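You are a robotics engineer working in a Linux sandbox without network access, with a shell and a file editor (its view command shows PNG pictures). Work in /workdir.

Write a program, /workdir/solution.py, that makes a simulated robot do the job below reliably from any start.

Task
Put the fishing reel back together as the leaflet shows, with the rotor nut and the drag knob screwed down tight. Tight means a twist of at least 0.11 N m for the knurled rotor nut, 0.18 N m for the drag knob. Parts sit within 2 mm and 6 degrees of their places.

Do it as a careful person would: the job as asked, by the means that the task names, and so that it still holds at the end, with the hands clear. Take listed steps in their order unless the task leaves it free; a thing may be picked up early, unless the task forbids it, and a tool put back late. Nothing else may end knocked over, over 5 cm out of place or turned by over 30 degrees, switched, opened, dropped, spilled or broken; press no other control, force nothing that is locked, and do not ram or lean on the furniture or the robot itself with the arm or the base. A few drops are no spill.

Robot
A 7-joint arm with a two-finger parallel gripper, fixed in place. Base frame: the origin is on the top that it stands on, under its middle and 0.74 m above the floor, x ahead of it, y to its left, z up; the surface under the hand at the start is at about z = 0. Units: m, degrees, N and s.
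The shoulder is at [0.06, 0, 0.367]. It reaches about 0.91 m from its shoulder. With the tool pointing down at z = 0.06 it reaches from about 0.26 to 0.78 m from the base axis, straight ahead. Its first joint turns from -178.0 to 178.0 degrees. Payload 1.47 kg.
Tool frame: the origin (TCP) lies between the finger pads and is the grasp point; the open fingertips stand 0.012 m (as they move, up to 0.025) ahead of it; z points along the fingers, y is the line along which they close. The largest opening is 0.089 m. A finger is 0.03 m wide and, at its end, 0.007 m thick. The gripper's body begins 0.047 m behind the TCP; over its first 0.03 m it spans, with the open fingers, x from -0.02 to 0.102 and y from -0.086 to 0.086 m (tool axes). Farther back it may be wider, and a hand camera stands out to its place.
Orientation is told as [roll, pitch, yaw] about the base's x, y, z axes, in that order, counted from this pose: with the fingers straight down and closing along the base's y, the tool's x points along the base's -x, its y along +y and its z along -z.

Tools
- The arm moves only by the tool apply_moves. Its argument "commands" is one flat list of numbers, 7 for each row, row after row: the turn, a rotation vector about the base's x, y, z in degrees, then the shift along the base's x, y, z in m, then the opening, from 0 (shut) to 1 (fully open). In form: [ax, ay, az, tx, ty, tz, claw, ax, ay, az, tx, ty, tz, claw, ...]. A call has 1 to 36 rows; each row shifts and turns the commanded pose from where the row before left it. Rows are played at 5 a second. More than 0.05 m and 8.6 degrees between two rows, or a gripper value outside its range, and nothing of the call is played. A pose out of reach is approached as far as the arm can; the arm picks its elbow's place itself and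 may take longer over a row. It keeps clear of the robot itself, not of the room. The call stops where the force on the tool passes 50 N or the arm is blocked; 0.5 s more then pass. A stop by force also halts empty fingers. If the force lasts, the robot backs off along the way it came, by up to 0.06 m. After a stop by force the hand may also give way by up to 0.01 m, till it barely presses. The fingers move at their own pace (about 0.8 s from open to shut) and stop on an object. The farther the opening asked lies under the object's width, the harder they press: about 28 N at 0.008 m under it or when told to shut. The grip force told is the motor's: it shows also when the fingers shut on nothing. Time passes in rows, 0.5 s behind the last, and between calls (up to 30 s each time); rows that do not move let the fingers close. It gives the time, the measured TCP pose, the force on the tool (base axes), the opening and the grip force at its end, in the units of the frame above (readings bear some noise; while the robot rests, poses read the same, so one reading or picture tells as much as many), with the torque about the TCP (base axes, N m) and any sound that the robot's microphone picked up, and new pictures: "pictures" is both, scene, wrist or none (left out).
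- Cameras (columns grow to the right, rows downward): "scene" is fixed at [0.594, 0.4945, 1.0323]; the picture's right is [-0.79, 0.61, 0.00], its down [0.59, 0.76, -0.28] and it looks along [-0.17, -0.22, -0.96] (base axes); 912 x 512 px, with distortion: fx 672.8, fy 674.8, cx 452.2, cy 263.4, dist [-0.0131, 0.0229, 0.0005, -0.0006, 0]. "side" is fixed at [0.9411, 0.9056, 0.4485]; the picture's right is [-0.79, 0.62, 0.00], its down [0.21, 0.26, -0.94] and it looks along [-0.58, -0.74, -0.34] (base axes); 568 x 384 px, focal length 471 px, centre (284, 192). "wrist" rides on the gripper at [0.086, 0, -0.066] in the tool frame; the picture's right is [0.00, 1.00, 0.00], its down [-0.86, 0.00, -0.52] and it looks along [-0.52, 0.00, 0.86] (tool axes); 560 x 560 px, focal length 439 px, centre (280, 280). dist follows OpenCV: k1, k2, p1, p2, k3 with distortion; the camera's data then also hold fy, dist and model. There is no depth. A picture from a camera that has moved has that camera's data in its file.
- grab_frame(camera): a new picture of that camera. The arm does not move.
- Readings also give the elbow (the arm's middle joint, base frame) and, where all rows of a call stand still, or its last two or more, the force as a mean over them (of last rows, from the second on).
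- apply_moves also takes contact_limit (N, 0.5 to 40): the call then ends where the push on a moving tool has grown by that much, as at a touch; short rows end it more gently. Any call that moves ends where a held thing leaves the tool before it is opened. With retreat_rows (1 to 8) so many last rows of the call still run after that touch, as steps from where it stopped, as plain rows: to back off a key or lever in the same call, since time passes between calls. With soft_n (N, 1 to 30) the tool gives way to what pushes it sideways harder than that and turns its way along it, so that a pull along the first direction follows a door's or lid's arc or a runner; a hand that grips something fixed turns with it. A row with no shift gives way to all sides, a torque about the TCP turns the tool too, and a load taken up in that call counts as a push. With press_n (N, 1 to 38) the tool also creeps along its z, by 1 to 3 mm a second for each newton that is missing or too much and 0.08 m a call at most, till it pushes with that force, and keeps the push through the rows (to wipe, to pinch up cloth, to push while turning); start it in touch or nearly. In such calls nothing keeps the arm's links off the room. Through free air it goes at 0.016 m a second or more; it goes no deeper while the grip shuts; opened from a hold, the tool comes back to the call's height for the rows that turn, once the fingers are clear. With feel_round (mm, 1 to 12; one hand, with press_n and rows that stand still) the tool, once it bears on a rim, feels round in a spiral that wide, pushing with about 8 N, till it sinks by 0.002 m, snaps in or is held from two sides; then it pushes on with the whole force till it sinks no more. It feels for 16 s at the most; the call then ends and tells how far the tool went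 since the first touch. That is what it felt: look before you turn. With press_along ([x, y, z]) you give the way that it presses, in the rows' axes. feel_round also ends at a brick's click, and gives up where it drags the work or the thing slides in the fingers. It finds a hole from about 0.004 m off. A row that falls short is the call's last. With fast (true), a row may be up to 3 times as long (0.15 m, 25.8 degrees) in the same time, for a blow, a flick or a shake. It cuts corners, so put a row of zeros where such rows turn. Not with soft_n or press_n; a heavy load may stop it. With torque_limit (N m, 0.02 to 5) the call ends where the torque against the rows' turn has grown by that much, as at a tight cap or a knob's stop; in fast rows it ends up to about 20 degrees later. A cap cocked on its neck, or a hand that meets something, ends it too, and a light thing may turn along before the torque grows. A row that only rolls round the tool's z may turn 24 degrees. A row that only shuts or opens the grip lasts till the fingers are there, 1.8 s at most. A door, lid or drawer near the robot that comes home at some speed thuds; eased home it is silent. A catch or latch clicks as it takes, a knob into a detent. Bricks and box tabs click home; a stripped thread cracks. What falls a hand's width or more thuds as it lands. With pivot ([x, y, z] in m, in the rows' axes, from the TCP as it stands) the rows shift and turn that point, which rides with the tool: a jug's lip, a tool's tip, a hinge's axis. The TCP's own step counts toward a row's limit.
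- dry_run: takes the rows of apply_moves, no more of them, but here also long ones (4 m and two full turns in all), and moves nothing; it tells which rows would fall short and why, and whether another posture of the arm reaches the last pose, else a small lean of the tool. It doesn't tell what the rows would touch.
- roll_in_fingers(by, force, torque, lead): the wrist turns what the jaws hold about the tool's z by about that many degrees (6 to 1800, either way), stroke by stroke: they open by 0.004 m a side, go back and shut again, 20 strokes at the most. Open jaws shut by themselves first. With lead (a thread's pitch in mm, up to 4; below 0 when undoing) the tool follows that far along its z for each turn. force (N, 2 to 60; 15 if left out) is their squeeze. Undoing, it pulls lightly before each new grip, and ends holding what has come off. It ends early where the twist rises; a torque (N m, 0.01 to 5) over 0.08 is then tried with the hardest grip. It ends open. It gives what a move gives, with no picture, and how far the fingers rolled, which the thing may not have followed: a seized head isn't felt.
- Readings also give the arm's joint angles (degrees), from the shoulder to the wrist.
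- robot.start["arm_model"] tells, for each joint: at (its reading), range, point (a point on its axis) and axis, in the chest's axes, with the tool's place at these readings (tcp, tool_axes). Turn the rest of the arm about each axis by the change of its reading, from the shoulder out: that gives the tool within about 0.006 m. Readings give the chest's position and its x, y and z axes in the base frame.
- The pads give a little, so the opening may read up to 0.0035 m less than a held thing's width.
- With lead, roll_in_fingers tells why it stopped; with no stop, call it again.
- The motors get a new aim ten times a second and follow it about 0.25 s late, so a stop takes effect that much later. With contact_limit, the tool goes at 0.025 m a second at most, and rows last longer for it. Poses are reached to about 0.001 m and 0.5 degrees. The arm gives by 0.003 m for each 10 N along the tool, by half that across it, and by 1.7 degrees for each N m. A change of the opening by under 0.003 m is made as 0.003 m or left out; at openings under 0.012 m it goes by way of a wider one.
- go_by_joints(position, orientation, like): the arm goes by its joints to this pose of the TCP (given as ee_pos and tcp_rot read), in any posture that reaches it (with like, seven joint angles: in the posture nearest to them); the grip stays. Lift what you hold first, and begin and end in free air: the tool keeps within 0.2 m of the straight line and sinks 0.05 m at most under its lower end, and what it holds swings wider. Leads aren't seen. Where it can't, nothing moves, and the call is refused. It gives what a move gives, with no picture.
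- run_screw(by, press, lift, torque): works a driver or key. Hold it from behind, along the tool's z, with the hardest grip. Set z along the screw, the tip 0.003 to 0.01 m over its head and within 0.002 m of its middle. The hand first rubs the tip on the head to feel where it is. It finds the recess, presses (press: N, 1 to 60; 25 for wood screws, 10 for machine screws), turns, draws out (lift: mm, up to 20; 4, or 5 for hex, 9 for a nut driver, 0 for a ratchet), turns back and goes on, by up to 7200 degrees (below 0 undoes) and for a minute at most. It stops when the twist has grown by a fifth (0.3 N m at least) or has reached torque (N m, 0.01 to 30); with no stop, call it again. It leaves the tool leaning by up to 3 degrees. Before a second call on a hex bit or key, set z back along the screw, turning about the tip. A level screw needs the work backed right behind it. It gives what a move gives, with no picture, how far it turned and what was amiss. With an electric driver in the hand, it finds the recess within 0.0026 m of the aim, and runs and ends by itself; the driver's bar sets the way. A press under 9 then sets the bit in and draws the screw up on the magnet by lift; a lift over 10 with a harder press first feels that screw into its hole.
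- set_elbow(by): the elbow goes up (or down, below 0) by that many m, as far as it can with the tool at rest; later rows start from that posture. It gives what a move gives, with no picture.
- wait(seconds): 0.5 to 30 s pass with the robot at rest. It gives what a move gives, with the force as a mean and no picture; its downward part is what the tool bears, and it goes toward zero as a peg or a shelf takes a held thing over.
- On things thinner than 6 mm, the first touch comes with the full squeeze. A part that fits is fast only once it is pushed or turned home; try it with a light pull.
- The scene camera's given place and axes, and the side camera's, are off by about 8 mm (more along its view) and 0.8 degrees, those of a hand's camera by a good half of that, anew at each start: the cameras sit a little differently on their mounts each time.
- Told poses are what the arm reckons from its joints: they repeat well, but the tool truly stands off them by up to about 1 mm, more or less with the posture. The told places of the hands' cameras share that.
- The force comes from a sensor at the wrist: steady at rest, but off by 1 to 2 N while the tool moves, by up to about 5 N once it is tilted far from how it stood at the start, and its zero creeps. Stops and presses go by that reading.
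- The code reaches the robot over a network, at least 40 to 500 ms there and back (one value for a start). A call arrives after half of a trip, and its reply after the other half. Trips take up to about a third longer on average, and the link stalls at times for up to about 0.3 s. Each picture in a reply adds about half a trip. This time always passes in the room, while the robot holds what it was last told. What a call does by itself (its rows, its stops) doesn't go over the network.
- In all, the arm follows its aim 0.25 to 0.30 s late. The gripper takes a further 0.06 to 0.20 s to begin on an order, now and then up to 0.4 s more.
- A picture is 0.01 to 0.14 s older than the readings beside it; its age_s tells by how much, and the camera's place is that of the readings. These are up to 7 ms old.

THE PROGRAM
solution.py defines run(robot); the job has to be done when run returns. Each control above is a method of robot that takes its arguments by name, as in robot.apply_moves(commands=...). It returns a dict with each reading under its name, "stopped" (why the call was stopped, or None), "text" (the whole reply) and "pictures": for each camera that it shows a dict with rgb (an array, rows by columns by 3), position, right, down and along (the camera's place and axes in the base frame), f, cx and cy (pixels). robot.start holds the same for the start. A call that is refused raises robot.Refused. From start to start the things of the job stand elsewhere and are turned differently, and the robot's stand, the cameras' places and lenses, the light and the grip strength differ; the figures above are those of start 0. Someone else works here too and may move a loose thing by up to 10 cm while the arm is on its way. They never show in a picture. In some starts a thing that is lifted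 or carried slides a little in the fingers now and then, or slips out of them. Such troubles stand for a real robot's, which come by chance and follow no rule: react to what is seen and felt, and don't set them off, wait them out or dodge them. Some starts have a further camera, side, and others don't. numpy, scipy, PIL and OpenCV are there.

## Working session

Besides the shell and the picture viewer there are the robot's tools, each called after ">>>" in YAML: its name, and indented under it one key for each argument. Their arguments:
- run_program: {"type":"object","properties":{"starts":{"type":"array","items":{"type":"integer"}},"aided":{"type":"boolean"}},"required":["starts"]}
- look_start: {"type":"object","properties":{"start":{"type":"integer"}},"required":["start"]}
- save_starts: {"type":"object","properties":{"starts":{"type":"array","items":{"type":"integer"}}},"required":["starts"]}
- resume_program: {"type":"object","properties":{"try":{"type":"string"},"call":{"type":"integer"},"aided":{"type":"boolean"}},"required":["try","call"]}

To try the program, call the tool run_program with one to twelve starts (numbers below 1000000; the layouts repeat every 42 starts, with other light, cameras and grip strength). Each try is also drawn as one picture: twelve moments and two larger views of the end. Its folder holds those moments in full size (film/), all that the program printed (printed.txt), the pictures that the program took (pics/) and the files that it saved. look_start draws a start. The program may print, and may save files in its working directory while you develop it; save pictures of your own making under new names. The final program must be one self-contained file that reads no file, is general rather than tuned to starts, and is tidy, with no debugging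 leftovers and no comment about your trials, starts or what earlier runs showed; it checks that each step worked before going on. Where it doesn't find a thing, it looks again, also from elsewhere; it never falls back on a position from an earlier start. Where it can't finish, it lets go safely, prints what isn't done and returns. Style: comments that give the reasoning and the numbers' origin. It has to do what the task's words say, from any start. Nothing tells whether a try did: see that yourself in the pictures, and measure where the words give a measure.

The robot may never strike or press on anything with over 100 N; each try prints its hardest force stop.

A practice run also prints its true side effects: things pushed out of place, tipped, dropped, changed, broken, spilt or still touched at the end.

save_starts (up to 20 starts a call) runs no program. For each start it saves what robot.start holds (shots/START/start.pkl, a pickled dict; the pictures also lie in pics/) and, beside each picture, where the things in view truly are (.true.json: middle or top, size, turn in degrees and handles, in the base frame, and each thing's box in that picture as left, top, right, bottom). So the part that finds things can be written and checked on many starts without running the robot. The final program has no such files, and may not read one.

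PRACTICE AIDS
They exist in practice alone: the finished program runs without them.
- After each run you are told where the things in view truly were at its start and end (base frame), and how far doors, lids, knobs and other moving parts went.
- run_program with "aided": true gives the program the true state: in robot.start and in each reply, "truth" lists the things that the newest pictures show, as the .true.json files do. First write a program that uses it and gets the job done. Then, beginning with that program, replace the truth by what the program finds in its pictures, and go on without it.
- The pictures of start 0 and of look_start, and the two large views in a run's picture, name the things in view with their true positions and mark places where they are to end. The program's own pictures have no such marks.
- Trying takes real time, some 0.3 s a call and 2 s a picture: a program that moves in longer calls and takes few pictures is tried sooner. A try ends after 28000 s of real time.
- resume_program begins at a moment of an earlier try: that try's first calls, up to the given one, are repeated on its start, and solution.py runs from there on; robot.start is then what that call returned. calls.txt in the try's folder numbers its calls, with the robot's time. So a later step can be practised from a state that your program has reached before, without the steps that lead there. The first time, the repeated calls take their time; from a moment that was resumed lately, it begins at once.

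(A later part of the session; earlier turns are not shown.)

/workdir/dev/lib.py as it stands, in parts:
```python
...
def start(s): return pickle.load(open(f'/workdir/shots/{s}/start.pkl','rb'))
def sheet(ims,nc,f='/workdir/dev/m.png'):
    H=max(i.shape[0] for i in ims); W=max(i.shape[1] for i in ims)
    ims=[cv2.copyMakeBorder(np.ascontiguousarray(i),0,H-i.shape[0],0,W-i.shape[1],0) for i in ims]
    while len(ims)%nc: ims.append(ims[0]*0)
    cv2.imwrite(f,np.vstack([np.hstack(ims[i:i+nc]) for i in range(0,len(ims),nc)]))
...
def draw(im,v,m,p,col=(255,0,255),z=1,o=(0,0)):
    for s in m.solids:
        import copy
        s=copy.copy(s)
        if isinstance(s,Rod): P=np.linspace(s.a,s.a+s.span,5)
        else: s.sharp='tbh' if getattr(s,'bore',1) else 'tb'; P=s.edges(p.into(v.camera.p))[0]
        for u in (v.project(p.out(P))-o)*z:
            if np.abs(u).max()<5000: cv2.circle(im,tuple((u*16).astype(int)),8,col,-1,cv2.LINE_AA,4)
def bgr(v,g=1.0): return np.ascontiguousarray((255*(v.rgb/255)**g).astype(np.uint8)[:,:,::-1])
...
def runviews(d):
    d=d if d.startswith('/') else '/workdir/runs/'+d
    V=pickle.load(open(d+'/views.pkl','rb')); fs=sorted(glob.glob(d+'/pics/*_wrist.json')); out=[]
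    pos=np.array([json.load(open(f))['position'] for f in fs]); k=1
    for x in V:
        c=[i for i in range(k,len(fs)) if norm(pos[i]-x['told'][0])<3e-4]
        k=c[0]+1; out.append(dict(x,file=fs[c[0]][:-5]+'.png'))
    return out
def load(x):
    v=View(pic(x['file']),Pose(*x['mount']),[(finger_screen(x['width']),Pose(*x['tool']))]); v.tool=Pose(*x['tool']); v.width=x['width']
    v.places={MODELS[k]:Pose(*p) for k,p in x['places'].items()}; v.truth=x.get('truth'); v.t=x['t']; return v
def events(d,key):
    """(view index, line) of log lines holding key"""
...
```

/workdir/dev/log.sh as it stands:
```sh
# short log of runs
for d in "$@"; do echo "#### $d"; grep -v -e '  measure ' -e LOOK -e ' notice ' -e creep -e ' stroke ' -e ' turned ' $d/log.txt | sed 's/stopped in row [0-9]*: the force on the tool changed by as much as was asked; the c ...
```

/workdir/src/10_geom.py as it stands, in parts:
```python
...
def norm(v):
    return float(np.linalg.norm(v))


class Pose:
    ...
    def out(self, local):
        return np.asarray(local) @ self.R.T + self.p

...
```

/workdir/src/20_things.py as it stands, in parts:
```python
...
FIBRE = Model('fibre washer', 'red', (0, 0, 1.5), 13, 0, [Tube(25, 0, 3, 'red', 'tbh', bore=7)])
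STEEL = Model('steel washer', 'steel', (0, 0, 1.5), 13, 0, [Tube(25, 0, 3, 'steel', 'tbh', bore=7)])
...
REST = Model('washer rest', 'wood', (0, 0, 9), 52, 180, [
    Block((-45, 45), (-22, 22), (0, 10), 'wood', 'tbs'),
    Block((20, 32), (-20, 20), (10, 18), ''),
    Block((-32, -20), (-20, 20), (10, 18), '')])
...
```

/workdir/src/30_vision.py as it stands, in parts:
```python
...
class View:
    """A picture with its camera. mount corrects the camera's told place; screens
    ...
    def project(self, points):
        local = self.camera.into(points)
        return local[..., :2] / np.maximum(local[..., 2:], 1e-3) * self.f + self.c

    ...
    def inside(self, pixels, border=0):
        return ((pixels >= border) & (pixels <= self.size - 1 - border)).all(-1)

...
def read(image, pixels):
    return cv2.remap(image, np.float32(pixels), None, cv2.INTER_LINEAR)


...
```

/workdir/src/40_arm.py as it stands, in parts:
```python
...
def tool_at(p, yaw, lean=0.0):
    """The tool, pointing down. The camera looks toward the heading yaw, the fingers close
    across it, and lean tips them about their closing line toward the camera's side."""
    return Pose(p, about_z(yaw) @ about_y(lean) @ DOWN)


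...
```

>>> run_program:
  starts: [1,2,4,6,7,8,9,10,11,12,13,14]
  aided: true

```text
start 1: the program ran to its end; ended at 501 s after 235 calls; force stops 0; side effects: none; picture: runs/019_start1/film.png
truly, at the start (base frame, m): reel rotor middle [0.575, -0.293, 0.021], turned -87.0 degrees; click gear middle [0.812, -0.207, 0.004], turned 85.0 degrees; reel spool middle [0.596, -0.133, 0.023], turned 121.0 degrees; fiber drag washer middle [0.629, -0.024, 0.02], turned 176.0 degrees; steel drag washer middle [0.681, -0.028, 0.02], turned 176.0 degrees; knurled rotor nut middle [0.419, 0.05, 0.006], turned 62.0 degrees; drag knob middle [0.252, -0.082, 0.011], turned -98.0 degrees
truly, at the end (base frame, m): reel rotor middle [0.468, -0.147, 0.113], turned 170.0 degrees; click gear middle [0.467, -0.155, 0.12], turned 50.0 degrees; reel spool middle [0.467, -0.155, 0.124], turned 84.0 degrees; fiber drag washer middle [0.467, -0.154, 0.136], turned 47.0 degrees; steel drag washer middle [0.467, -0.154, 0.139], turned 49.0 degrees; knurled rotor nut middle [0.467, -0.155, 0.11], turned 23.0 degrees; drag knob middle [0.467, -0.155, 0.152], turned -92.0 degrees; washer rest middle [0.655, -0.026, 0.009], turned 176.0 degrees; leaflet middle [0.486, -0.468, 0.133], turned 172.0 degrees

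start 2: the program ran to its end; ended at 517 s after 243 calls; force stops 0; side effects: none; picture: runs/019_start2/film.png
truly, at the start (base frame, m): reel rotor middle [0.571, 0.295, 0.021], turned 163.0 degrees; click gear middle [0.419, 0.302, 0.004], turned -137.0 degrees; reel spool middle [0.412, 0.132, 0.023], turned 45.0 degrees; fiber drag washer middle [0.754, 0.311, 0.02], turned -178.0 degrees; steel drag washer middle [0.806, 0.312, 0.02], turned -178.0 degrees; knurled rotor nut middle [0.46, 0.068, 0.006], turned 111.0 degrees; drag knob middle [0.237, -0.062, 0.011], turned 86.0 degrees; leaflet middle [0.661, -0.042, 0.133], turned -133.0 degrees
truly, at the end (base frame, m): reel rotor middle [0.479, 0.212, 0.113], turned -145.0 degrees; click gear middle [0.485, 0.205, 0.12], turned 139.0 degrees; reel spool middle [0.484, 0.205, 0.124], turned -8.0 degrees; fiber drag washer middle [0.484, 0.205, 0.136], turned 71.0 degrees; steel drag washer middle [0.484, 0.205, 0.139], turned 95.0 degrees; drag knob middle [0.484, 0.205, 0.152], turned 107.0 degrees; leaflet middle [0.661, -0.042, 0.133], turned -133.0 degrees; washer rest middle [0.78, 0.312, 0.009], turned -178.0 degrees

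start 4: the program ran to its end; ended at 140 s after 59 calls; force stops 0; side effects: reel rotor is still touched; picture: runs/019_start4/film.png
truly, at the start (base frame, m): reel rotor middle [0.53, 0.186, 0.021], turned -34.0 degrees; click gear middle [0.401, 0.173, 0.004], turned -141.0 degrees; reel spool middle [0.342, 0.091, 0.023], turned -127.0 degrees; fiber drag washer middle [0.753, 0.105, 0.02], turned -168.0 degrees; steel drag washer middle [0.804, 0.115, 0.02], turned -168.0 degrees; knurled rotor nut middle [0.418, 0.064, 0.006], turned -152.0 degrees; drag knob middle [0.42, -0.014, 0.011], turned 102.0 degrees; leaflet middle [0.571, -0.177, 0.133], turned -160.0 degrees
truly, at the end (base frame, m): reel rotor middle [0.504, 0.088, 0.113], turned -172.0 degrees; click gear middle [0.401, 0.173, 0.004], turned -141.0 degrees; reel spool middle [0.342, 0.091, 0.023], turned -127.0 degrees; fiber drag washer middle [0.753, 0.105, 0.02], turned -168.0 degrees; steel drag washer middle [0.804, 0.115, 0.02], turned -168.0 degrees; knurled rotor nut middle [0.418, 0.064, 0.006], turned -152.0 degrees; drag knob middle [0.42, -0.014, 0.011], turned 102.0 degrees; leaflet middle [0.571, -0.177, 0.133], turned -160.0 degrees; washer rest middle [0.779, 0.11, 0.009], turned -168.0 degrees
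Not done: the fingers met something on the way down

start 6: the program ran to its end; ended at 123 s after 56 calls; force stops 0; side effects: none; picture: runs/019_start6/film.png
truly, at the start (base frame, m): reel rotor middle [0.479, 0.355, 0.021], turned 57.0 degrees; click gear middle [0.551, 0.414, 0.004], turned -155.0 degrees; reel spool middle [0.328, 0.147, 0.023], turned 117.0 degrees; fiber drag washer middle [0.694, 0.376, 0.02], turned -158.0 degrees; steel drag washer middle [0.742, 0.396, 0.02], turned -158.0 degrees; knurled rotor nut middle [0.521, 0.094, 0.006], turned -168.0 degrees; drag knob middle [0.281, 0.077, 0.011], turned 136.0 degrees; leaflet middle [0.522, -0.101, 0.133], turned -138.0 degrees
truly, at the end (base frame, m): reel rotor middle [0.422, 0.211, 0.113], turned -147.0 degrees; click gear middle [0.551, 0.414, 0.004], turned -155.0 degrees; reel spool middle [0.328, 0.147, 0.023], turned 117.0 degrees; fiber drag washer middle [0.694, 0.376, 0.02], turned -158.0 degrees; steel drag washer middle [0.742, 0.396, 0.02], turned -158.0 degrees; knurled rotor nut middle [0.521, 0.094, 0.006], turned -168.0 degrees; drag knob middle [0.281, 0.077, 0.011], turned 136.0 degrees; leaflet middle [0.522, -0.101, 0.133], turned -138.0 degrees; washer rest middle [0.718, 0.386, 0.009], turned -158.0 degrees
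Not done: the fingers met something on the way down

start 7: the program ran to its end; ended at 499 s after 240 calls; force stops 0; side effects: none; picture: runs/019_start7/film.png
truly, at the start (base frame, m): reel rotor middle [0.472, -0.375, 0.021], turned 135.0 degrees; click gear middle [0.174, -0.259, 0.004], turned -126.0 degrees; reel spool middle [0.343, -0.49, 0.023], turned -47.0 degrees; fiber drag washer middle [0.311, -0.604, 0.02], turned 140.0 degrees; steel drag washer middle [0.351, -0.637, 0.02], turned 140.0 degrees; knurled rotor nut middle [0.341, -0.27, 0.006], turned -74.0 degrees; drag knob middle [0.389, -0.226, 0.011], turned 65.0 degrees
truly, at the end (base frame, m): reel rotor middle [0.272, -0.34, 0.113], turned 124.0 degrees; click gear middle [0.265, -0.345, 0.12], turned -175.0 degrees; reel spool middle [0.265, -0.345, 0.124], turned -116.0 degrees; fiber drag washer middle [0.265, -0.345, 0.136], turned 123.0 degrees; steel drag washer middle [0.266, -0.345, 0.139], turned 122.0 degrees; knurled rotor nut middle [0.265, -0.345, 0.11], turned -79.0 degrees; drag knob middle [0.265, -0.345, 0.152], turned -1.0 degrees; leaflet middle [0.032, -0.511, 0.133], turned 123.0 degrees; washer rest middle [0.331, -0.62, 0.009], turned 140.0 degrees

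start 8: the program ran to its end; ended at 577 s after 247 calls; force stops 0; side effects: none; picture: runs/019_start8/film.png
truly, at the start (base frame, m): reel rotor middle [0.683, -0.182, 0.021], turned 85.0 degrees; click gear middle [0.452, 0.056, 0.004], turned -179.0 degrees; reel spool middle [0.239, 0.078, 0.023], turned -60.0 degrees; fiber drag washer middle [0.66, -0.425, 0.02], turned 107.0 degrees; steel drag washer middle [0.675, -0.475, 0.02], turned 107.0 degrees; knurled rotor nut middle [0.342, 0.037, 0.006], turned -88.0 degrees; drag knob middle [0.453, -0.072, 0.011], turned -140.0 degrees
truly, at the end (base frame, m): reel rotor middle [0.461, -0.177, 0.113], turned 141.0 degrees; click gear middle [0.455, -0.183, 0.12], turned 84.0 degrees; reel spool middle [0.456, -0.183, 0.124], turned -176.0 degrees; fiber drag washer middle [0.456, -0.183, 0.136], turned 30.0 degrees; steel drag washer middle [0.456, -0.183, 0.139], turned 32.0 degrees; knurled rotor nut middle [0.456, -0.183, 0.11], turned -135.0 degrees; drag knob middle [0.456, -0.183, 0.152], turned 179.0 degrees; leaflet middle [0.342, -0.461, 0.133], turned 148.0 degrees; washer rest middle [0.667, -0.45, 0.009], turned 107.0 degrees

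start 9: the program ran to its end; ended at 534 s after 237 calls; force stops 0; side effects: none; picture: runs/019_start9/film.png
truly, at the start (base frame, m): reel rotor middle [0.627, 0.372, 0.021], turned -68.0 degrees; click gear middle [0.553, 0.181, 0.004], turned 133.0 degrees; reel spool middle [0.515, 0.278, 0.023], turned 154.0 degrees; fiber drag washer middle [0.688, 0.249, 0.02], turned 169.0 degrees; steel drag washer middle [0.739, 0.239, 0.02], turned 169.0 degrees; knurled rotor nut middle [0.316, 0.079, 0.006], turned 64.0 degrees; drag knob middle [0.307, 0.223, 0.011], turned 173.0 degrees
truly, at the end (base frame, m): reel rotor middle [0.415, 0.172, 0.113], turned -166.0 degrees; click gear middle [0.418, 0.164, 0.12], turned 83.0 degrees; reel spool middle [0.418, 0.164, 0.124], turned 91.0 degrees; fiber drag washer middle [0.418, 0.165, 0.136], turned 82.0 degrees; steel drag washer middle [0.418, 0.164, 0.139], turned 83.0 degrees; knurled rotor nut middle [0.418, 0.165, 0.11], turned 79.0 degrees; drag knob middle [0.418, 0.165, 0.152], turned 126.0 degrees; leaflet middle [0.376, -0.138, 0.133], turned -148.0 degrees; washer rest middle [0.713, 0.244, 0.009], turned 169.0 degrees

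start 10: the program ran to its end; ended at 139 s after 59 calls; force stops 0; side effects: reel rotor is still touched; picture: runs/019_start10/film.png
truly, at the start (base frame, m): reel rotor middle [0.235, 0.15, 0.021], turned -84.0 degrees; click gear middle [0.106, 0.466, 0.004], turned 11.0 degrees; reel spool middle [0.025, 0.417, 0.023], turned 131.0 degrees; fiber drag washer middle [0.094, 0.344, 0.02], turned 121.0 degrees; steel drag washer middle [0.121, 0.299, 0.02], turned 121.0 degrees; knurled rotor nut middle [0.058, 0.651, 0.006], turned 40.0 degrees; drag knob middle [0.154, 0.637, 0.011], turned 152.0 degrees; leaflet middle [-0.179, 0.538, 0.133], turned 98.0 degrees
truly, at the end (base frame, m): reel rotor middle [0.078, 0.559, 0.113], turned 104.0 degrees; click gear middle [0.106, 0.466, 0.004], turned 11.0 degrees; reel spool middle [0.025, 0.417, 0.023], turned 131.0 degrees; fiber drag washer middle [0.094, 0.344, 0.02], turned 121.0 degrees; steel drag washer middle [0.121, 0.299, 0.02], turned 121.0 degrees; knurled rotor nut middle [0.058, 0.651, 0.006], turned 40.0 degrees; drag knob middle [0.154, 0.637, 0.011], turned 152.0 degrees; leaflet middle [-0.179, 0.538, 0.133], turned 98.0 degrees; washer rest middle [0.108, 0.322, 0.009], turned 121.0 degrees
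Not done: the fingers met something on the way down

start 11: the program ran to its end; ended at 643 s after 291 calls; force stops 0; side effects: none; picture: runs/019_start11/film.png
truly, at the start (base frame, m): reel rotor middle [0.608, 0.186, 0.021], turned -58.0 degrees; click gear middle [0.347, -0.058, 0.004], turned -25.0 degrees; reel spool middle [0.574, 0.068, 0.023], turned 69.0 degrees; fiber drag washer middle [0.267, 0.05, 0.02], turned 16.0 degrees; steel drag washer middle [0.217, 0.036, 0.02], turned 16.0 degrees; knurled rotor nut middle [0.636, 0.102, 0.006], turned 149.0 degrees; drag knob middle [0.661, 0.352, 0.011], turned -77.0 degrees
truly, at the end (base frame, m): reel rotor middle [0.499, 0.159, 0.113], turned 41.0 degrees; click gear middle [0.493, 0.164, 0.12], turned -109.0 degrees; reel spool middle [0.493, 0.164, 0.124], turned -42.0 degrees; fiber drag washer middle [0.493, 0.164, 0.136], turned -28.0 degrees; knurled rotor nut middle [0.493, 0.164, 0.11], turned 159.0 degrees; drag knob middle [0.493, 0.164, 0.152], turned -168.0 degrees; leaflet middle [0.32, 0.356, 0.133], turned 30.0 degrees; washer rest middle [0.242, 0.043, 0.009], turned 16.0 degrees

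start 12: the program ran to its end; ended at 341 s after 165 calls; force stops 0; side effects: none; picture: runs/019_start12/film.png
truly, at the start (base frame, m): reel rotor middle [0.289, -0.145, 0.021], turned -6.0 degrees; click gear middle [0.622, -0.153, 0.004], turned 55.0 degrees; reel spool middle [0.446, 0.074, 0.023], turned -140.0 degrees; fiber drag washer middle [0.689, -0.208, 0.02], turned -173.0 degrees; steel drag washer middle [0.74, -0.202, 0.02], turned -173.0 degrees; knurled rotor nut middle [0.459, -0.04, 0.006], turned 4.0 degrees; drag knob middle [0.28, 0.002, 0.011], turned 80.0 degrees; leaflet middle [0.262, -0.368, 0.133], turned 148.0 degrees
truly, at the end (base frame, m): reel rotor middle [0.487, -0.135, 0.113], turned 149.0 degrees; click gear middle [0.483, -0.142, 0.121], turned 53.0 degrees; reel spool middle [0.482, -0.142, 0.124], turned -171.0 degrees; fiber drag washer middle [0.707, -0.202, 0.012], turned -169.0 degrees; steel drag washer middle [0.742, -0.201, 0.02], turned -173.0 degrees; knurled rotor nut middle [0.483, -0.142, 0.11], turned -11.0 degrees; drag knob middle [0.28, 0.002, 0.011], turned 80.0 degrees; washer rest middle [0.714, -0.205, 0.009], turned -174.0 degrees
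Not done: the fingers missed the fibre washer

start 13: the program ran to its end; ended at 567 s after 264 calls; force stops 0; side effects: none; picture: runs/019_start13/film.png
truly, at the start (base frame, m): reel rotor middle [0.368, 0.204, 0.021], turned 38.0 degrees; click gear middle [0.533, 0.144, 0.004], turned 28.0 degrees; reel spool middle [0.531, 0.621, 0.023], turned 68.0 degrees; fiber drag washer middle [0.325, 0.122, 0.02], turned 36.0 degrees; steel drag washer middle [0.283, 0.092, 0.02], turned 36.0 degrees; knurled rotor nut middle [0.476, 0.15, 0.006], turned 49.0 degrees; drag knob middle [0.62, 0.308, 0.011], turned -60.0 degrees; leaflet middle [0.262, 0.606, 0.133], turned 49.0 degrees
truly, at the end (base frame, m): reel rotor middle [0.457, 0.304, 0.113], turned 53.0 degrees; click gear middle [0.45, 0.309, 0.12], turned -83.0 degrees; reel spool middle [0.45, 0.308, 0.124], turned -86.0 degrees; knurled rotor nut middle [0.45, 0.309, 0.11], turned 73.0 degrees; drag knob middle [0.45, 0.309, 0.152], turned -154.0 degrees; washer rest middle [0.304, 0.107, 0.009], turned 36.0 degrees; leaflet middle [0.262, 0.606, 0.133], turned 49.0 degrees

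start 14: the program ran to its end; ended at 647 s after 294 calls; force stops 0; side effects: none; picture: runs/019_start14/film.png
truly, at the start (base frame, m): reel rotor middle [0.608, -0.008, 0.021], turned -46.0 degrees; click gear middle [0.487, 0.018, 0.004], turned -74.0 degrees; reel spool middle [0.811, 0.018, 0.023], turned 174.0 degrees; fiber drag washer middle [0.304, 0.139, 0.02], turned 25.0 degrees; steel drag washer middle [0.256, 0.118, 0.02], turned 25.0 degrees; knurled rotor nut middle [0.7, 0.171, 0.006], turned 111.0 degrees; drag knob middle [0.753, 0.17, 0.011], turned 9.0 degrees; leaflet middle [0.545, 0.379, 0.133], turned -14.0 degrees; washer rest middle [0.28, 0.129, 0.009], turned 25.0 degrees
truly, at the end (base frame, m): reel rotor middle [0.53, 0.124, 0.113], turned 0.0 degrees; click gear middle [0.531, 0.132, 0.121], turned -52.0 degrees; reel spool middle [0.53, 0.132, 0.124], turned -172.0 degrees; fiber drag washer middle [0.531, 0.132, 0.136], turned -51.0 degrees; steel drag washer middle [0.256, 0.118, 0.02], turned 25.0 degrees; knurled rotor nut middle [0.53, 0.132, 0.11], turned 110.0 degrees; drag knob middle [0.753, 0.17, 0.011], turned 9.0 degrees; washer rest middle [0.28, 0.129, 0.009], turned 25.0 degrees; leaflet middle [0.545, 0.379, 0.133], turned -14.0 degrees
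Not done: no way to take hold of the steel washer
```

```bash
cd /workdir; grep -h END runs/019_*/log.txt; for s in 1 2 7 8 9 11 13; do echo "## $s"; grep -e '!!!' -e hunt runs/019_start$s/log.txt | cut -c1-170; done; sh dev/log.sh runs/019_start4 | tail -22
```

```text
 500.9 END real 731 cpu 42.12
 139.1 END real 213.8 cpu 22.62
 642.3 END real 984.6 cpu 46.25
 340.6 END real 442 cpu 32.24
 566.8 END real 889.2 cpu 40.24
 646.3 END real 818.8 cpu 99.97
 517.2 END real 801.4 cpu 51.05
 139.4 END real 198.4 cpu 24.81
 123.2 END real 196.9 cpu 22.62
 498.6 END real 745.1 cpu 34.64
 576.5 END real 836.3 cpu 53.42
 533.6 END real 774.6 cpu 34.49
## 1
## 2
## 7
 299.1 hunt steel washer [0.3096 -0.6375 -1.041e-16] <306.0 -628.2 153.9 y-248.6 lean 20.0>
## 8
 105.8 !!! TROUBLE stopped in row 9: the held thing left the tool; the commanded pose is now the measured one <381.2 -38.7 79.8 y-181.4 lean 0.3> 0.0087
 107.1 hunt rotor nut [0.3812 -0.0387 0] <371.3 -37.5 153.9 y-186.9 lean 20.0>
## 9
## 11
 317.3 !!! TROUBLE the spool does not go on the shaft <494.2 165.3 169.6 y-155.6 lean 0.8> 0.0572
## 13
#### runs/019_start4
   4.7 reel 0.8868 <511.0 77.1 0.0 y98.0>
  32.6 calibrated <504.9 80.5 0.0 y99.7> 0.8882 <0.8 2.9 6.1 y-0.2 tilt 0.5>
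  32.6 ===== rotor
  59.3 down rotor None <534.7 194.4 36.9 y-122.9 lean 0.1> <534.3 194.1 36.9 y-122.7 lean 0.0> [0.2 0.3 0.1]
  60.8 gripped 0.0825 28.2 [0.4 0.3 0.7]
  69.8 in hand rotor 0.7612 False 0.7413 <-0.4 0.0 37.3 y0.0 lean 0.1> -> [-0.2669 0.1425 -0.2367] [-0.000694 -0.000347 0.1988]
  76.4 slid rotor None <505.4 80.2 92.2 y99.7 tilt 0.2> <504.9 80.5 92.0 y99.7> [-0.1 0.5 1] 0.0825
  80.5 on shaft rotor [0.7656 0.7052 0.4493 0.4461 0.386 0.362 0.3106 0.275 0.2517 0.2281 0.2262 0.2268 0.1827 0.1583 0.1304 0.1176 0.1135] <505.2 80.3 92.0 y98.7>
  84.4 ===== rotor nut
  99.4 down rotor nut TOUCH <417.5 64.0 52.0 y-15.0 lean 0.3> <417.5 64.0 26.9 y-15.0 lean 0.0> [-0.3 0.3 0.7]
  99.4 !!! TROUBLE the fingers met something on the way down <417.5 64.0 52.0 y-15.0 lean 0.3> 0.0307
 109.5 down rotor nut TOUCH <418.0 64.9 52.2 y-15.0 lean 0.4> <417.7 64.3 26.9 y-15.0 lean 0.0> [-0.2 0.8 0.5]
 109.5 !!! TROUBLE the fingers met something on the way down <418.0 64.9 52.2 y-15.0 lean 0.4> 0.0307
 119.2 down rotor nut TOUCH <417.7 64.7 52.1 y-15.0 lean 0.4> <417.7 64.2 26.9 y-15.0 lean 0.0> [-0.3 0.4 0.8]
 119.2 !!! TROUBLE the fingers met something on the way down <417.7 64.7 52.1 y-15.0 lean 0.4> 0.0307
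 129.4 down rotor nut TOUCH <417.2 64.5 52.0 y-15.1 lean 0.5> <417.4 64.2 26.9 y-15.0 lean 0.0> [-0.3 0.7 -0.1]
 129.4 !!! TROUBLE the fingers met something on the way down <417.2 64.5 52.0 y-15.1 lean 0.5> 0.0307
 139.4 down rotor nut TOUCH <417.3 64.7 52.3 y-15.1 lean 0.3> <417.9 64.1 26.9 y-15.0 lean 0.0> [-0.4 0.4 0.8]
 139.4 !!! TROUBLE the fingers met something on the way down <417.3 64.7 52.3 y-15.1 lean 0.3> 0.0307
 139.4 END real 198.4 cpu 24.81
NoneType: None
```

```bash
cd /workdir && ls runs/019_start4/film | head -30; for s in 6 10; do sh dev/log.sh runs/019_start$s | grep -e calibrated -e 'down rotor nut' | head -3; done; tail -3 runs/019_start4/calls.txt | cut -c1-400
```

```text
00_0s.png
01_13s.png
02_20s.png
03_33s.png
04_59s.png
05_68s.png
06_83s.png
07_94s.png
08_105s.png
09_117s.png
10_125s.png
11_140s.png
  31.3 calibrated <426.1 205.3 -0.0 y122.8> 0.9505 <-0.0 -3.7 -2.6 y-0.2 tilt 0.5>
  86.8 down rotor nut TOUCH <521.8 95.3 42.5 y-194.9 lean 0.2> <521.0 95.0 26.9 y-195.0 lean 0.0> [0.2 0 0.3]
  95.8 down rotor nut TOUCH <521.6 94.6 42.4 y-194.9 lean 0.2> <521.3 94.9 26.9 y-195.0 lean 0.0> [0.1 0.1 0.3]
  33.3 calibrated <70.0 557.0 -0.0 y12.3> 0.8245 <-3.8 0.2 -4.5 y0.2 tilt 0.4>
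 100.2 down rotor nut TOUCH <57.6 651.6 51.2 y-90.0 lean 0.1> <57.7 650.9 26.9 y-90.0 lean 0.0> [0.2 -0.1 0.9]
 109.9 down rotor nut TOUCH <57.7 651.4 51.8 y-90.0 lean 0.1> <57.8 651.2 26.9 y-90.0 lean 0.0> [0 -0.2 0.3]
57 135.7 s apply_moves
58 137.2 s apply_moves
59 139.4 s apply_moves
```

View /workdir/runs/019_start4/film.png

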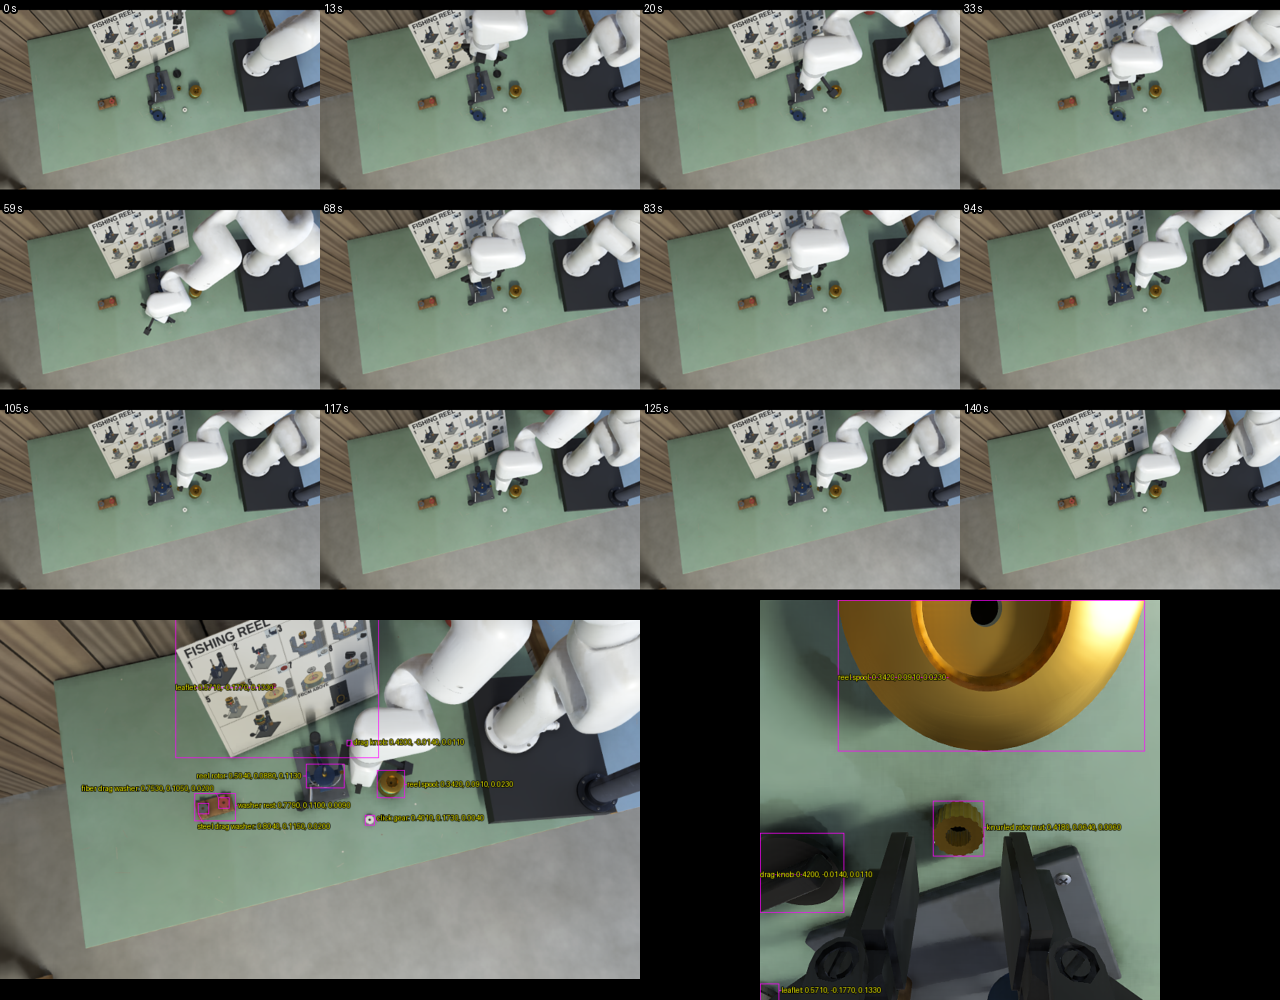

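```bash
cd /workdir && ls runs/019_start4/pics | tail -5; ls shots/*/pics/000_side.png | wc -l; python3 - <<'EOF'
exec(open('/workdir/dev/lib.py').read())
ims=[]
for s in range(60):
    st=start(s)
    if 'side' not in st['pictures']: continue
    v=View(st['pictures']['side']); tool=tool_at(st['ee_pos'],0)
    u=v.project(tool.out((0,0,-0.08)))
    if not v.inside(u,60): continue
    look=tool.R.T@((tool.p-v.camera.p)/norm(tool.p-v.camera.p))
    ims.append((abs(look[1]),s,v,tool,u))
ims.sort(key=lambda x:-x[0]); out=[]
for a,s,v,tool,u in ims[:3]:
    z=4;o=(u-70).round()
    im=cv2.warpAffine(bgr(v,.8),np.array([[z,0,-o[0]*z],[0,z,-o[1]*z]],float),(560,560),flags=cv2.INTER_CUBIC)
    for p in [(0,0,0),(-.055,0,-.083),(.086,0,-.066)]: cv2.circle(im,tuple(((v.project(tool.out(p))-o)*z).astype(int)),3,(255,0,255),-1)
    out.append(im); print(s,a)
sheet(out,3)
EOF
```

```text
059_wrist.png
067_wrist.json
067_wrist.png
074_wrist.json
074_wrist.png
60
40 0.9952804566329667
12 0.968515651251547
48 0.9216181892383115
```

View /workdir/dev/m.png

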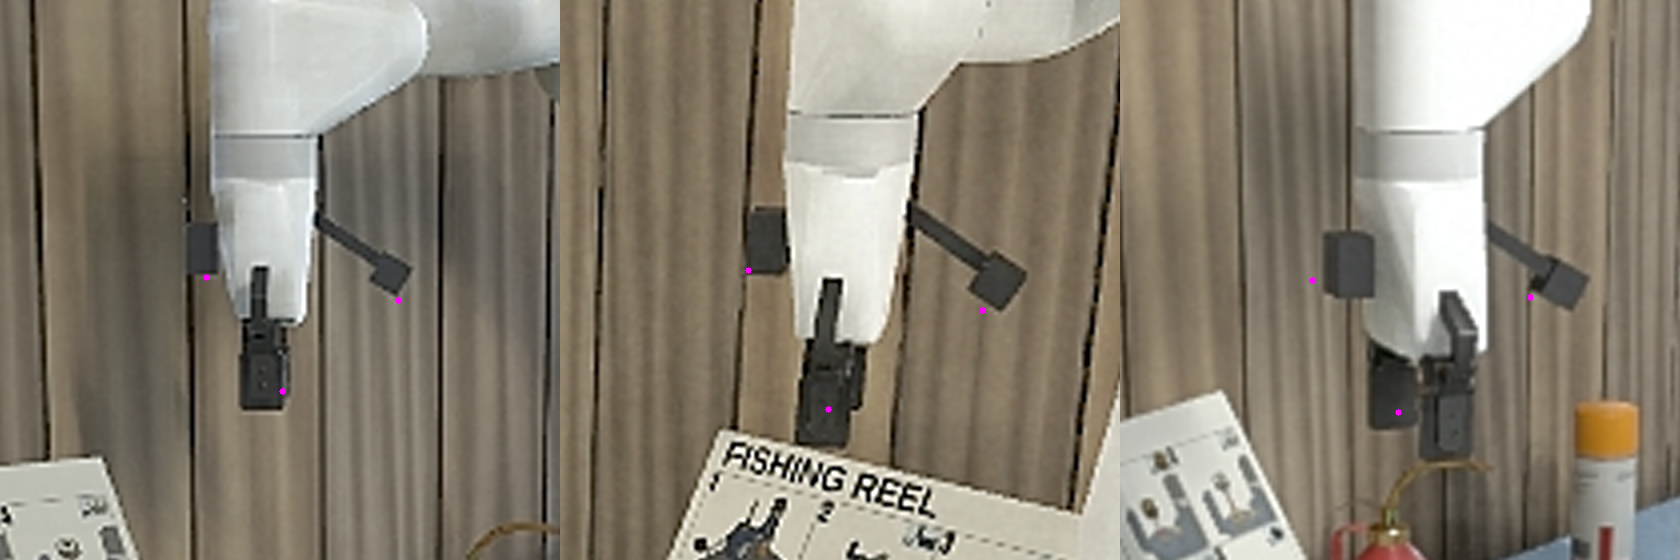

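```bash
cd /workdir && python3 - <<'EOF'
exec(open('/workdir/dev/lib.py').read())
out=[]
for s in range(60):
    st=start(s)
    v=View(st['pictures']['side']); tool=tool_at(st['ee_pos'],0)
    u=v.project(tool.out((0,0,-0.09)))
    if not v.inside(u,30): continue
    z=1.7;o=(u-(47,60)).round()
    im=cv2.warpAffine(bgr(v,.8),np.array([[z,0,-o[0]*z],[0,z,-o[1]*z]],float),(160,200),flags=cv2.INTER_CUBIC)
    cv2.putText(im,str(s),(2,14),0,.5,(255,0,255),1)
    out.append(im)
sheet(out,10); print(len(out))
EOF
```

```text
30
```

View /workdir/dev/m.png

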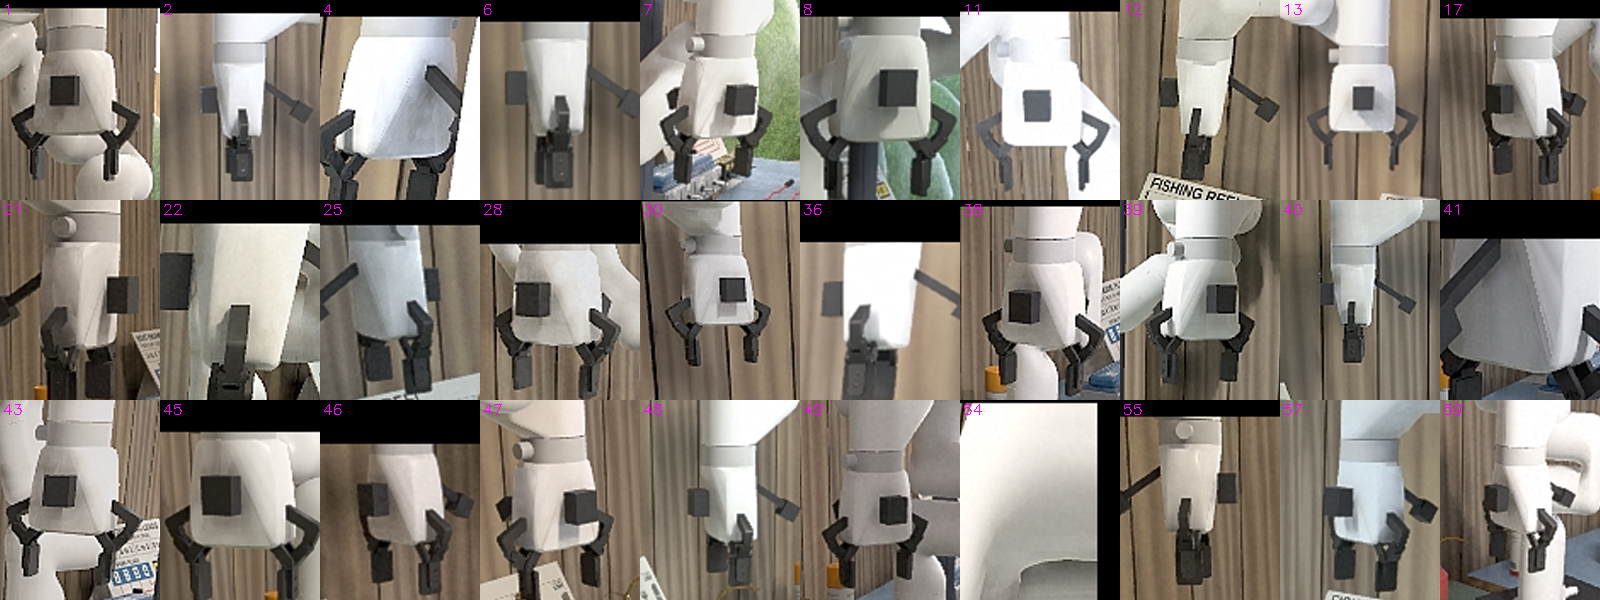

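```bash
cd /workdir && sh dev/log.sh runs/019_start12 | sed -n '/= fibre/,$p'; sh dev/log.sh runs/019_start14 | sed -n '/= steel/,$p' | head -30; sh dev/log.sh runs/019_start11 | sed -n '/= spool/,/= fibre/p'
```

```text
 271.9 ===== fibre washer
 282.0 down fibre washer None <688.8 -206.9 42.8 y-248.7 lean 0.2> <688.7 -206.6 42.3 y-248.6 lean 0.0> [0.2 -0.3 0.1]
 283.9 gripped 0.0132 0 [0.2 -0.4 0.4]
 283.9 !!! TROUBLE the fingers missed the fibre washer <689.4 -207.3 45.4 y-248.7 lean 0.2> 0.0132
 301.4 down fibre washer None <715.7 -203.0 41.7 y-173.9 lean 0.1> <715.3 -202.4 42.3 y-173.6 lean 0.0> [-0.1 -0.3 0.4]
 303.0 gripped 0.0132 0.6 [0.8 -0.4 2.2]
 303.0 !!! TROUBLE the fingers missed the fibre washer <716.1 -202.8 42.6 y-173.4 lean 0.1> 0.0132
 314.2 down fibre washer None <715.0 -202.1 41.8 y-173.4 lean 0.1> <715.0 -201.8 42.3 y-173.6 lean 0.0> [0.2 -0.3 0.5]
 315.6 gripped 0.0132 0 [0.8 -0.6 2.5]
 315.6 !!! TROUBLE the fingers missed the fibre washer <715.4 -202.1 42.8 y-173.4 lean 0.1> 0.0132
 326.9 down fibre washer None <712.8 -201.1 41.6 y-173.4 lean 0.1> <712.6 -201.1 42.3 y-173.6 lean 0.0> [0.3 -0.4 0]
 328.3 gripped 0.0132 0 [-0.3 -0.3 0]
 328.3 !!! TROUBLE the fingers missed the fibre washer <712.9 -201.1 41.8 y-173.4 lean 0.1> 0.0132
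 339.2 down fibre washer None <714.9 -199.7 41.9 y-173.4 lean 0.1> <715.2 -199.3 42.3 y-173.6 lean 0.0> [-0.1 -0.3 0.2]
 340.6 gripped 0.0132 0.1 [0 -0.4 0.1]
 340.6 !!! TROUBLE the fingers missed the fibre washer <714.8 -199.7 41.8 y-173.4 lean 0.1> 0.0132
 340.6 END real 442 cpu 32.24
NoneType: None
 330.6 ===== steel washer
 330.6 hunt steel washer [0.2766 0.1145 6.939e-18] <282.7 106.6 153.9 y-52.2 lean 20.0>
 342.9 hunt steel washer [0.2789 0.1082 6.939e-18] <284.8 100.2 153.9 y-53.7 lean 20.0>
 352.5 hunt steel washer [0.277 0.1143 6.939e-18] <283.1 106.4 153.9 y-52.3 lean 20.0>
 362.5 hunt steel washer [0.2776 0.1148 6.939e-18] <283.7 106.9 153.9 y-52.2 lean 20.0>
 372.3 hunt steel washer [0.2781 0.1131 6.939e-18] <284.2 105.1 153.9 y-52.6 lean 20.0>
 382.2 hunt steel washer [0.2776 0.1148 6.939e-18] <283.7 106.9 153.9 y-52.2 lean 20.0>
 392.4 !!! TROUBLE no way to take hold of the steel washer <256.7 118.1 151.9 y-80.5 lean 0.2> 0.0348
 395.6 hunt steel washer [0.2796 0.1132 6.939e-18] <285.6 105.3 153.9 y-52.7 lean 20.0>
 405.8 hunt steel washer [0.2776 0.1148 6.939e-18] <283.7 106.9 153.9 y-52.2 lean 20.0>
 415.9 hunt steel washer [0.277 0.1143 6.939e-18] <283.1 106.4 153.9 y-52.3 lean 20.0>
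 425.9 hunt steel washer [0.2781 0.1131 6.939e-18] <284.2 105.1 153.9 y-52.6 lean 20.0>
 435.7 hunt steel washer [0.2776 0.1148 6.939e-18] <283.7 106.9 153.9 y-52.2 lean 20.0>
 445.5 hunt steel washer [0.2776 0.1148 6.939e-18] <283.7 106.9 153.9 y-52.2 lean 20.0>
 455.6 !!! TROUBLE no way to take hold of the steel washer <256.9 118.8 151.7 y-80.9 lean 0.1> 0.0348
 459.0 hunt steel washer [0.2796 0.1132 6.939e-18] <285.6 105.3 153.9 y-52.7 lean 20.0>
 469.5 hunt steel washer [0.277 0.1143 6.939e-18] <283.1 106.4 153.9 y-52.3 lean 20.0>
 479.4 hunt steel washer [0.2776 0.1148 6.939e-18] <283.7 106.9 153.9 y-52.2 lean 20.0>
 489.6 hunt steel washer [0.2786 0.1135 6.939e-18] <284.6 105.6 153.9 y-52.6 lean 20.0>
 499.3 hunt steel washer [0.2776 0.1148 6.939e-18] <283.7 106.9 153.9 y-52.2 lean 20.0>
 509.9 hunt steel washer [0.2776 0.1148 6.939e-18] <283.7 106.9 153.9 y-52.2 lean 20.0>
 520.1 !!! TROUBLE no way to take hold of the steel washer <256.4 117.8 151.8 y-80.8 lean 0.1> 0.0355
 523.6 hunt steel washer [0.2796 0.1132 6.939e-18] <285.6 105.3 153.9 y-52.7 lean 20.0>
 533.7 hunt steel washer [0.2776 0.1148 6.939e-18] <283.7 106.9 153.9 y-52.2 lean 20.0>
 543.6 hunt steel washer [0.2777 0.116 6.939e-18] <283.9 108.2 153.9 y-52.0 lean 20.0>
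 553.4 hunt steel washer [0.2776 0.1148 6.939e-18] <283.7 106.9 153.9 y-52.2 lean 20.0>
 563.1 hunt steel washer [0.2776 0.1148 6.939e-18] <283.7 106.9 153.9 y-52.2 lean 20.0>
 573.2 hunt steel washer [0.2776 0.1148 6.939e-18] <283.7 106.9 153.9 y-52.2 lean 20.0>
 583.1 !!! TROUBLE no way to take hold of the steel washer <256.8 118.3 151.4 y-80.7 lean 0.1> 0.0353
 586.5 hunt steel washer [0.2796 0.1132 6.939e-18] <285.6 105.3 153.9 y-52.7 lean 20.0>
 266.2 ===== spool
 276.4 down spool None <573.4 68.8 40.4 y-165.1 lean 0.2> <573.7 68.7 40.2 y-165.0 lean 0.0> [0 0.3 -0.3]
 278.1 gripped 0.0572 28.4 [0.4 -0.1 0.3]
 287.0 in hand spool 0.6911 True 0.6457 <0.3 0.0 40.7 y-165.1 lean 0.1> -> [-0.5139 0.0966 1.654] [4.018e-06 0.6595 -0.002302]
 292.5 slid spool TOUCH <492.6 164.6 125.9 y-5.4> <493.0 164.8 108.7 y-5.5> [-0.1 0.2 -0.9] 0.0572
 295.4 in hand spool 0.7422 False 0.6897 <-0.2 0.1 42.4 y-165.1 lean 0.8> -> [-0.2301 0.2268 0.09057] [2.121e-14 2.094e-14 -7.795e-16]
 300.8 slid spool TOUCH <493.2 164.6 126.9 y-5.4> <493.0 164.8 108.7 y-5.5> [-0.8 0 -0.4] 0.0572
 303.5 in hand spool 0.7229 False 0.6857 <-0.4 0.3 42.4 y-165.1 lean 0.8> -> [-0.1111 -0.3646 0.02417] [3.201e-16 7.963e-15 -1.425e-15]
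 308.8 slid spool TOUCH <492.5 164.7 125.7 y-5.4> <493.0 164.8 108.7 y-5.5> [0.1 0.3 -1] 0.0572
 311.7 in hand spool 0.7319 False 0.6782 <-0.6 -0.0 42.5 y-165.1 lean 0.8> -> [-0.3217 0.125 -0.07874] [9.408e-15 5.23e-15 -1.483e-15]
 317.3 slid spool TOUCH <492.9 164.7 127.2 y9.5> <493.0 164.8 109.2 y9.5> [-0.3 0.2 0] 0.0572
 317.3 !!! TROUBLE the spool does not go on the shaft <494.2 165.3 169.6 y-155.6 lean 0.8> 0.0572
 337.7 down spool None <573.8 68.9 40.3 y-164.9 lean 0.1> <573.9 69.5 40.2 y-165.0 lean 0.0> [0 0.7 -0.2]
 339.4 gripped 0.0572 27.9 [-0.3 0.4 0.5]
 348.4 in hand spool 0.6727 False 0.6441 <0.1 0.0 40.5 y-164.9 lean 0.1> -> [-0.2151 -0.1179 0.2374] [-3.603e-15 -1.998e-14 1.55e-15]
 354.9 slid spool TOUCH <493.5 164.8 114.7 y9.7 tilt 0.2> <493.0 164.8 110.7 y9.5> [-1 0.3 0] 0.0572
 359.4 on shaft spool [0.7998 0.7585 0.4653 0.4003 0.3751 0.3739 0.3539 0.2943 0.2824 0.2669 0.264 0.2549 0.239 0.1595 0.1631] <492.6 164.7 100.3 y9.5>
 359.4 ===== fibre washer
```

```bash
cd /workdir && sed -n '/= fibre/,$p' runs/019_start12/log.txt | head -24 | cut -c1-150; python3 - <<'EOF'
exec(open('/workdir/dev/lib.py').read())
V=runviews('019_start12'); i=events('019_start12','down fibre')[0][0]
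out=[]
for k in (i,i+1):
    v=load(V[k]); im=bgr(v,.8)
    for m in (REST,FIBRE,STEEL): draw(im,v,m,v.places[m])
    c=v.project(v.places[REST].p).astype(int); out.append(cv2.resize(im[max(0,c[1]-140):c[1]+140,max(0,c[0]-140):c[0]+140],None,fx=2,fy=2))
V=runviews('019_start11')
for k,l in events('019_start11','in hand spool')[:1]:
    v=load(V[k]); out.append(bgr(v,.8))
sheet(out,3)
EOF
```

```text
 271.9 ===== fibre washer
 277.9 LOOK 20 <688.4 -206.7 152.4 y-248.7 lean 0.1> [3 54 -33 73 30 62 35]
 277.9    measure washer rest 0.8987 0.7955 <714.2 -203.4 -0.0 y6.6> 0.2274
 277.9 notice washer rest 0.8471 <714.2 -203.4 -0.0 y6.6>
 277.9    measure fibre washer 0.9679 0.9247 <688.7 -206.6 18.0 y6.4> 0.2118
 277.9 notice fibre washer 0.9463 <688.7 -206.6 18.0 y6.4>
 277.9    measure steel washer 0.9146 0.9355 <740.1 -200.7 18.0 y6.4> 0.2123
 277.9 notice steel washer 0.9251 <740.1 -200.7 18.0 y6.4>
 282.0 down fibre washer None <688.8 -206.9 42.8 y-248.7 lean 0.2> <688.7 -206.6 42.3 y-248.6 lean 0.0> [0.2 -0.3 0.1]
 283.9 gripped 0.0132 0 [0.2 -0.4 0.4]
 283.9 !!! TROUBLE the fingers missed the fibre washer <689.4 -207.3 45.4 y-248.7 lean 0.2> 0.0132
 290.6 LOOK 21 <689.0 -207.2 151.8 y-248.7 lean 0.2> [3 54 -33 72 31 62 35]
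 290.6    measure washer rest 0.8397 0.7614 <714.4 -203.3 -0.0 y6.6> 0.2271
 290.6 notice washer rest 0.8006 <714.4 -203.3 -0.0 y6.6>
 290.6    measure fibre washer 0.8876 0.5978 <703.6 -204.7 18.0 y6.4> 0.2104
 290.6 notice fibre washer 0.7427 <703.6 -204.7 18.0 y6.4>
 290.6    measure steel washer 0.9173 0.9032 <740.3 -200.7 18.0 y6.4> 0.2119
 290.6 notice steel washer 0.9102 <740.3 -200.7 18.0 y6.4>
 297.0 LOOK 22 <714.3 -203.3 151.7 y-173.9 lean 0.1> [-6 57 -20 62 19 64 -32]
 297.0    measure washer rest 0.889 0.7765 <714.1 -203.4 -0.0 y6.5> 0.2279
 297.0 notice washer rest 0.8327 <714.1 -203.4 -0.0 y6.5>
 297.0    measure fibre washer 0.9394 0.7957 <704.3 -203.6 18.0 y6.4> 0.215
 297.0 notice fibre washer 0.8675 <704.3 -203.6 18.0 y6.4>
 297.0    measure steel washer 0.9607 0.8696 <740.1 -200.5 18.0 y6.4> 0.2027
```

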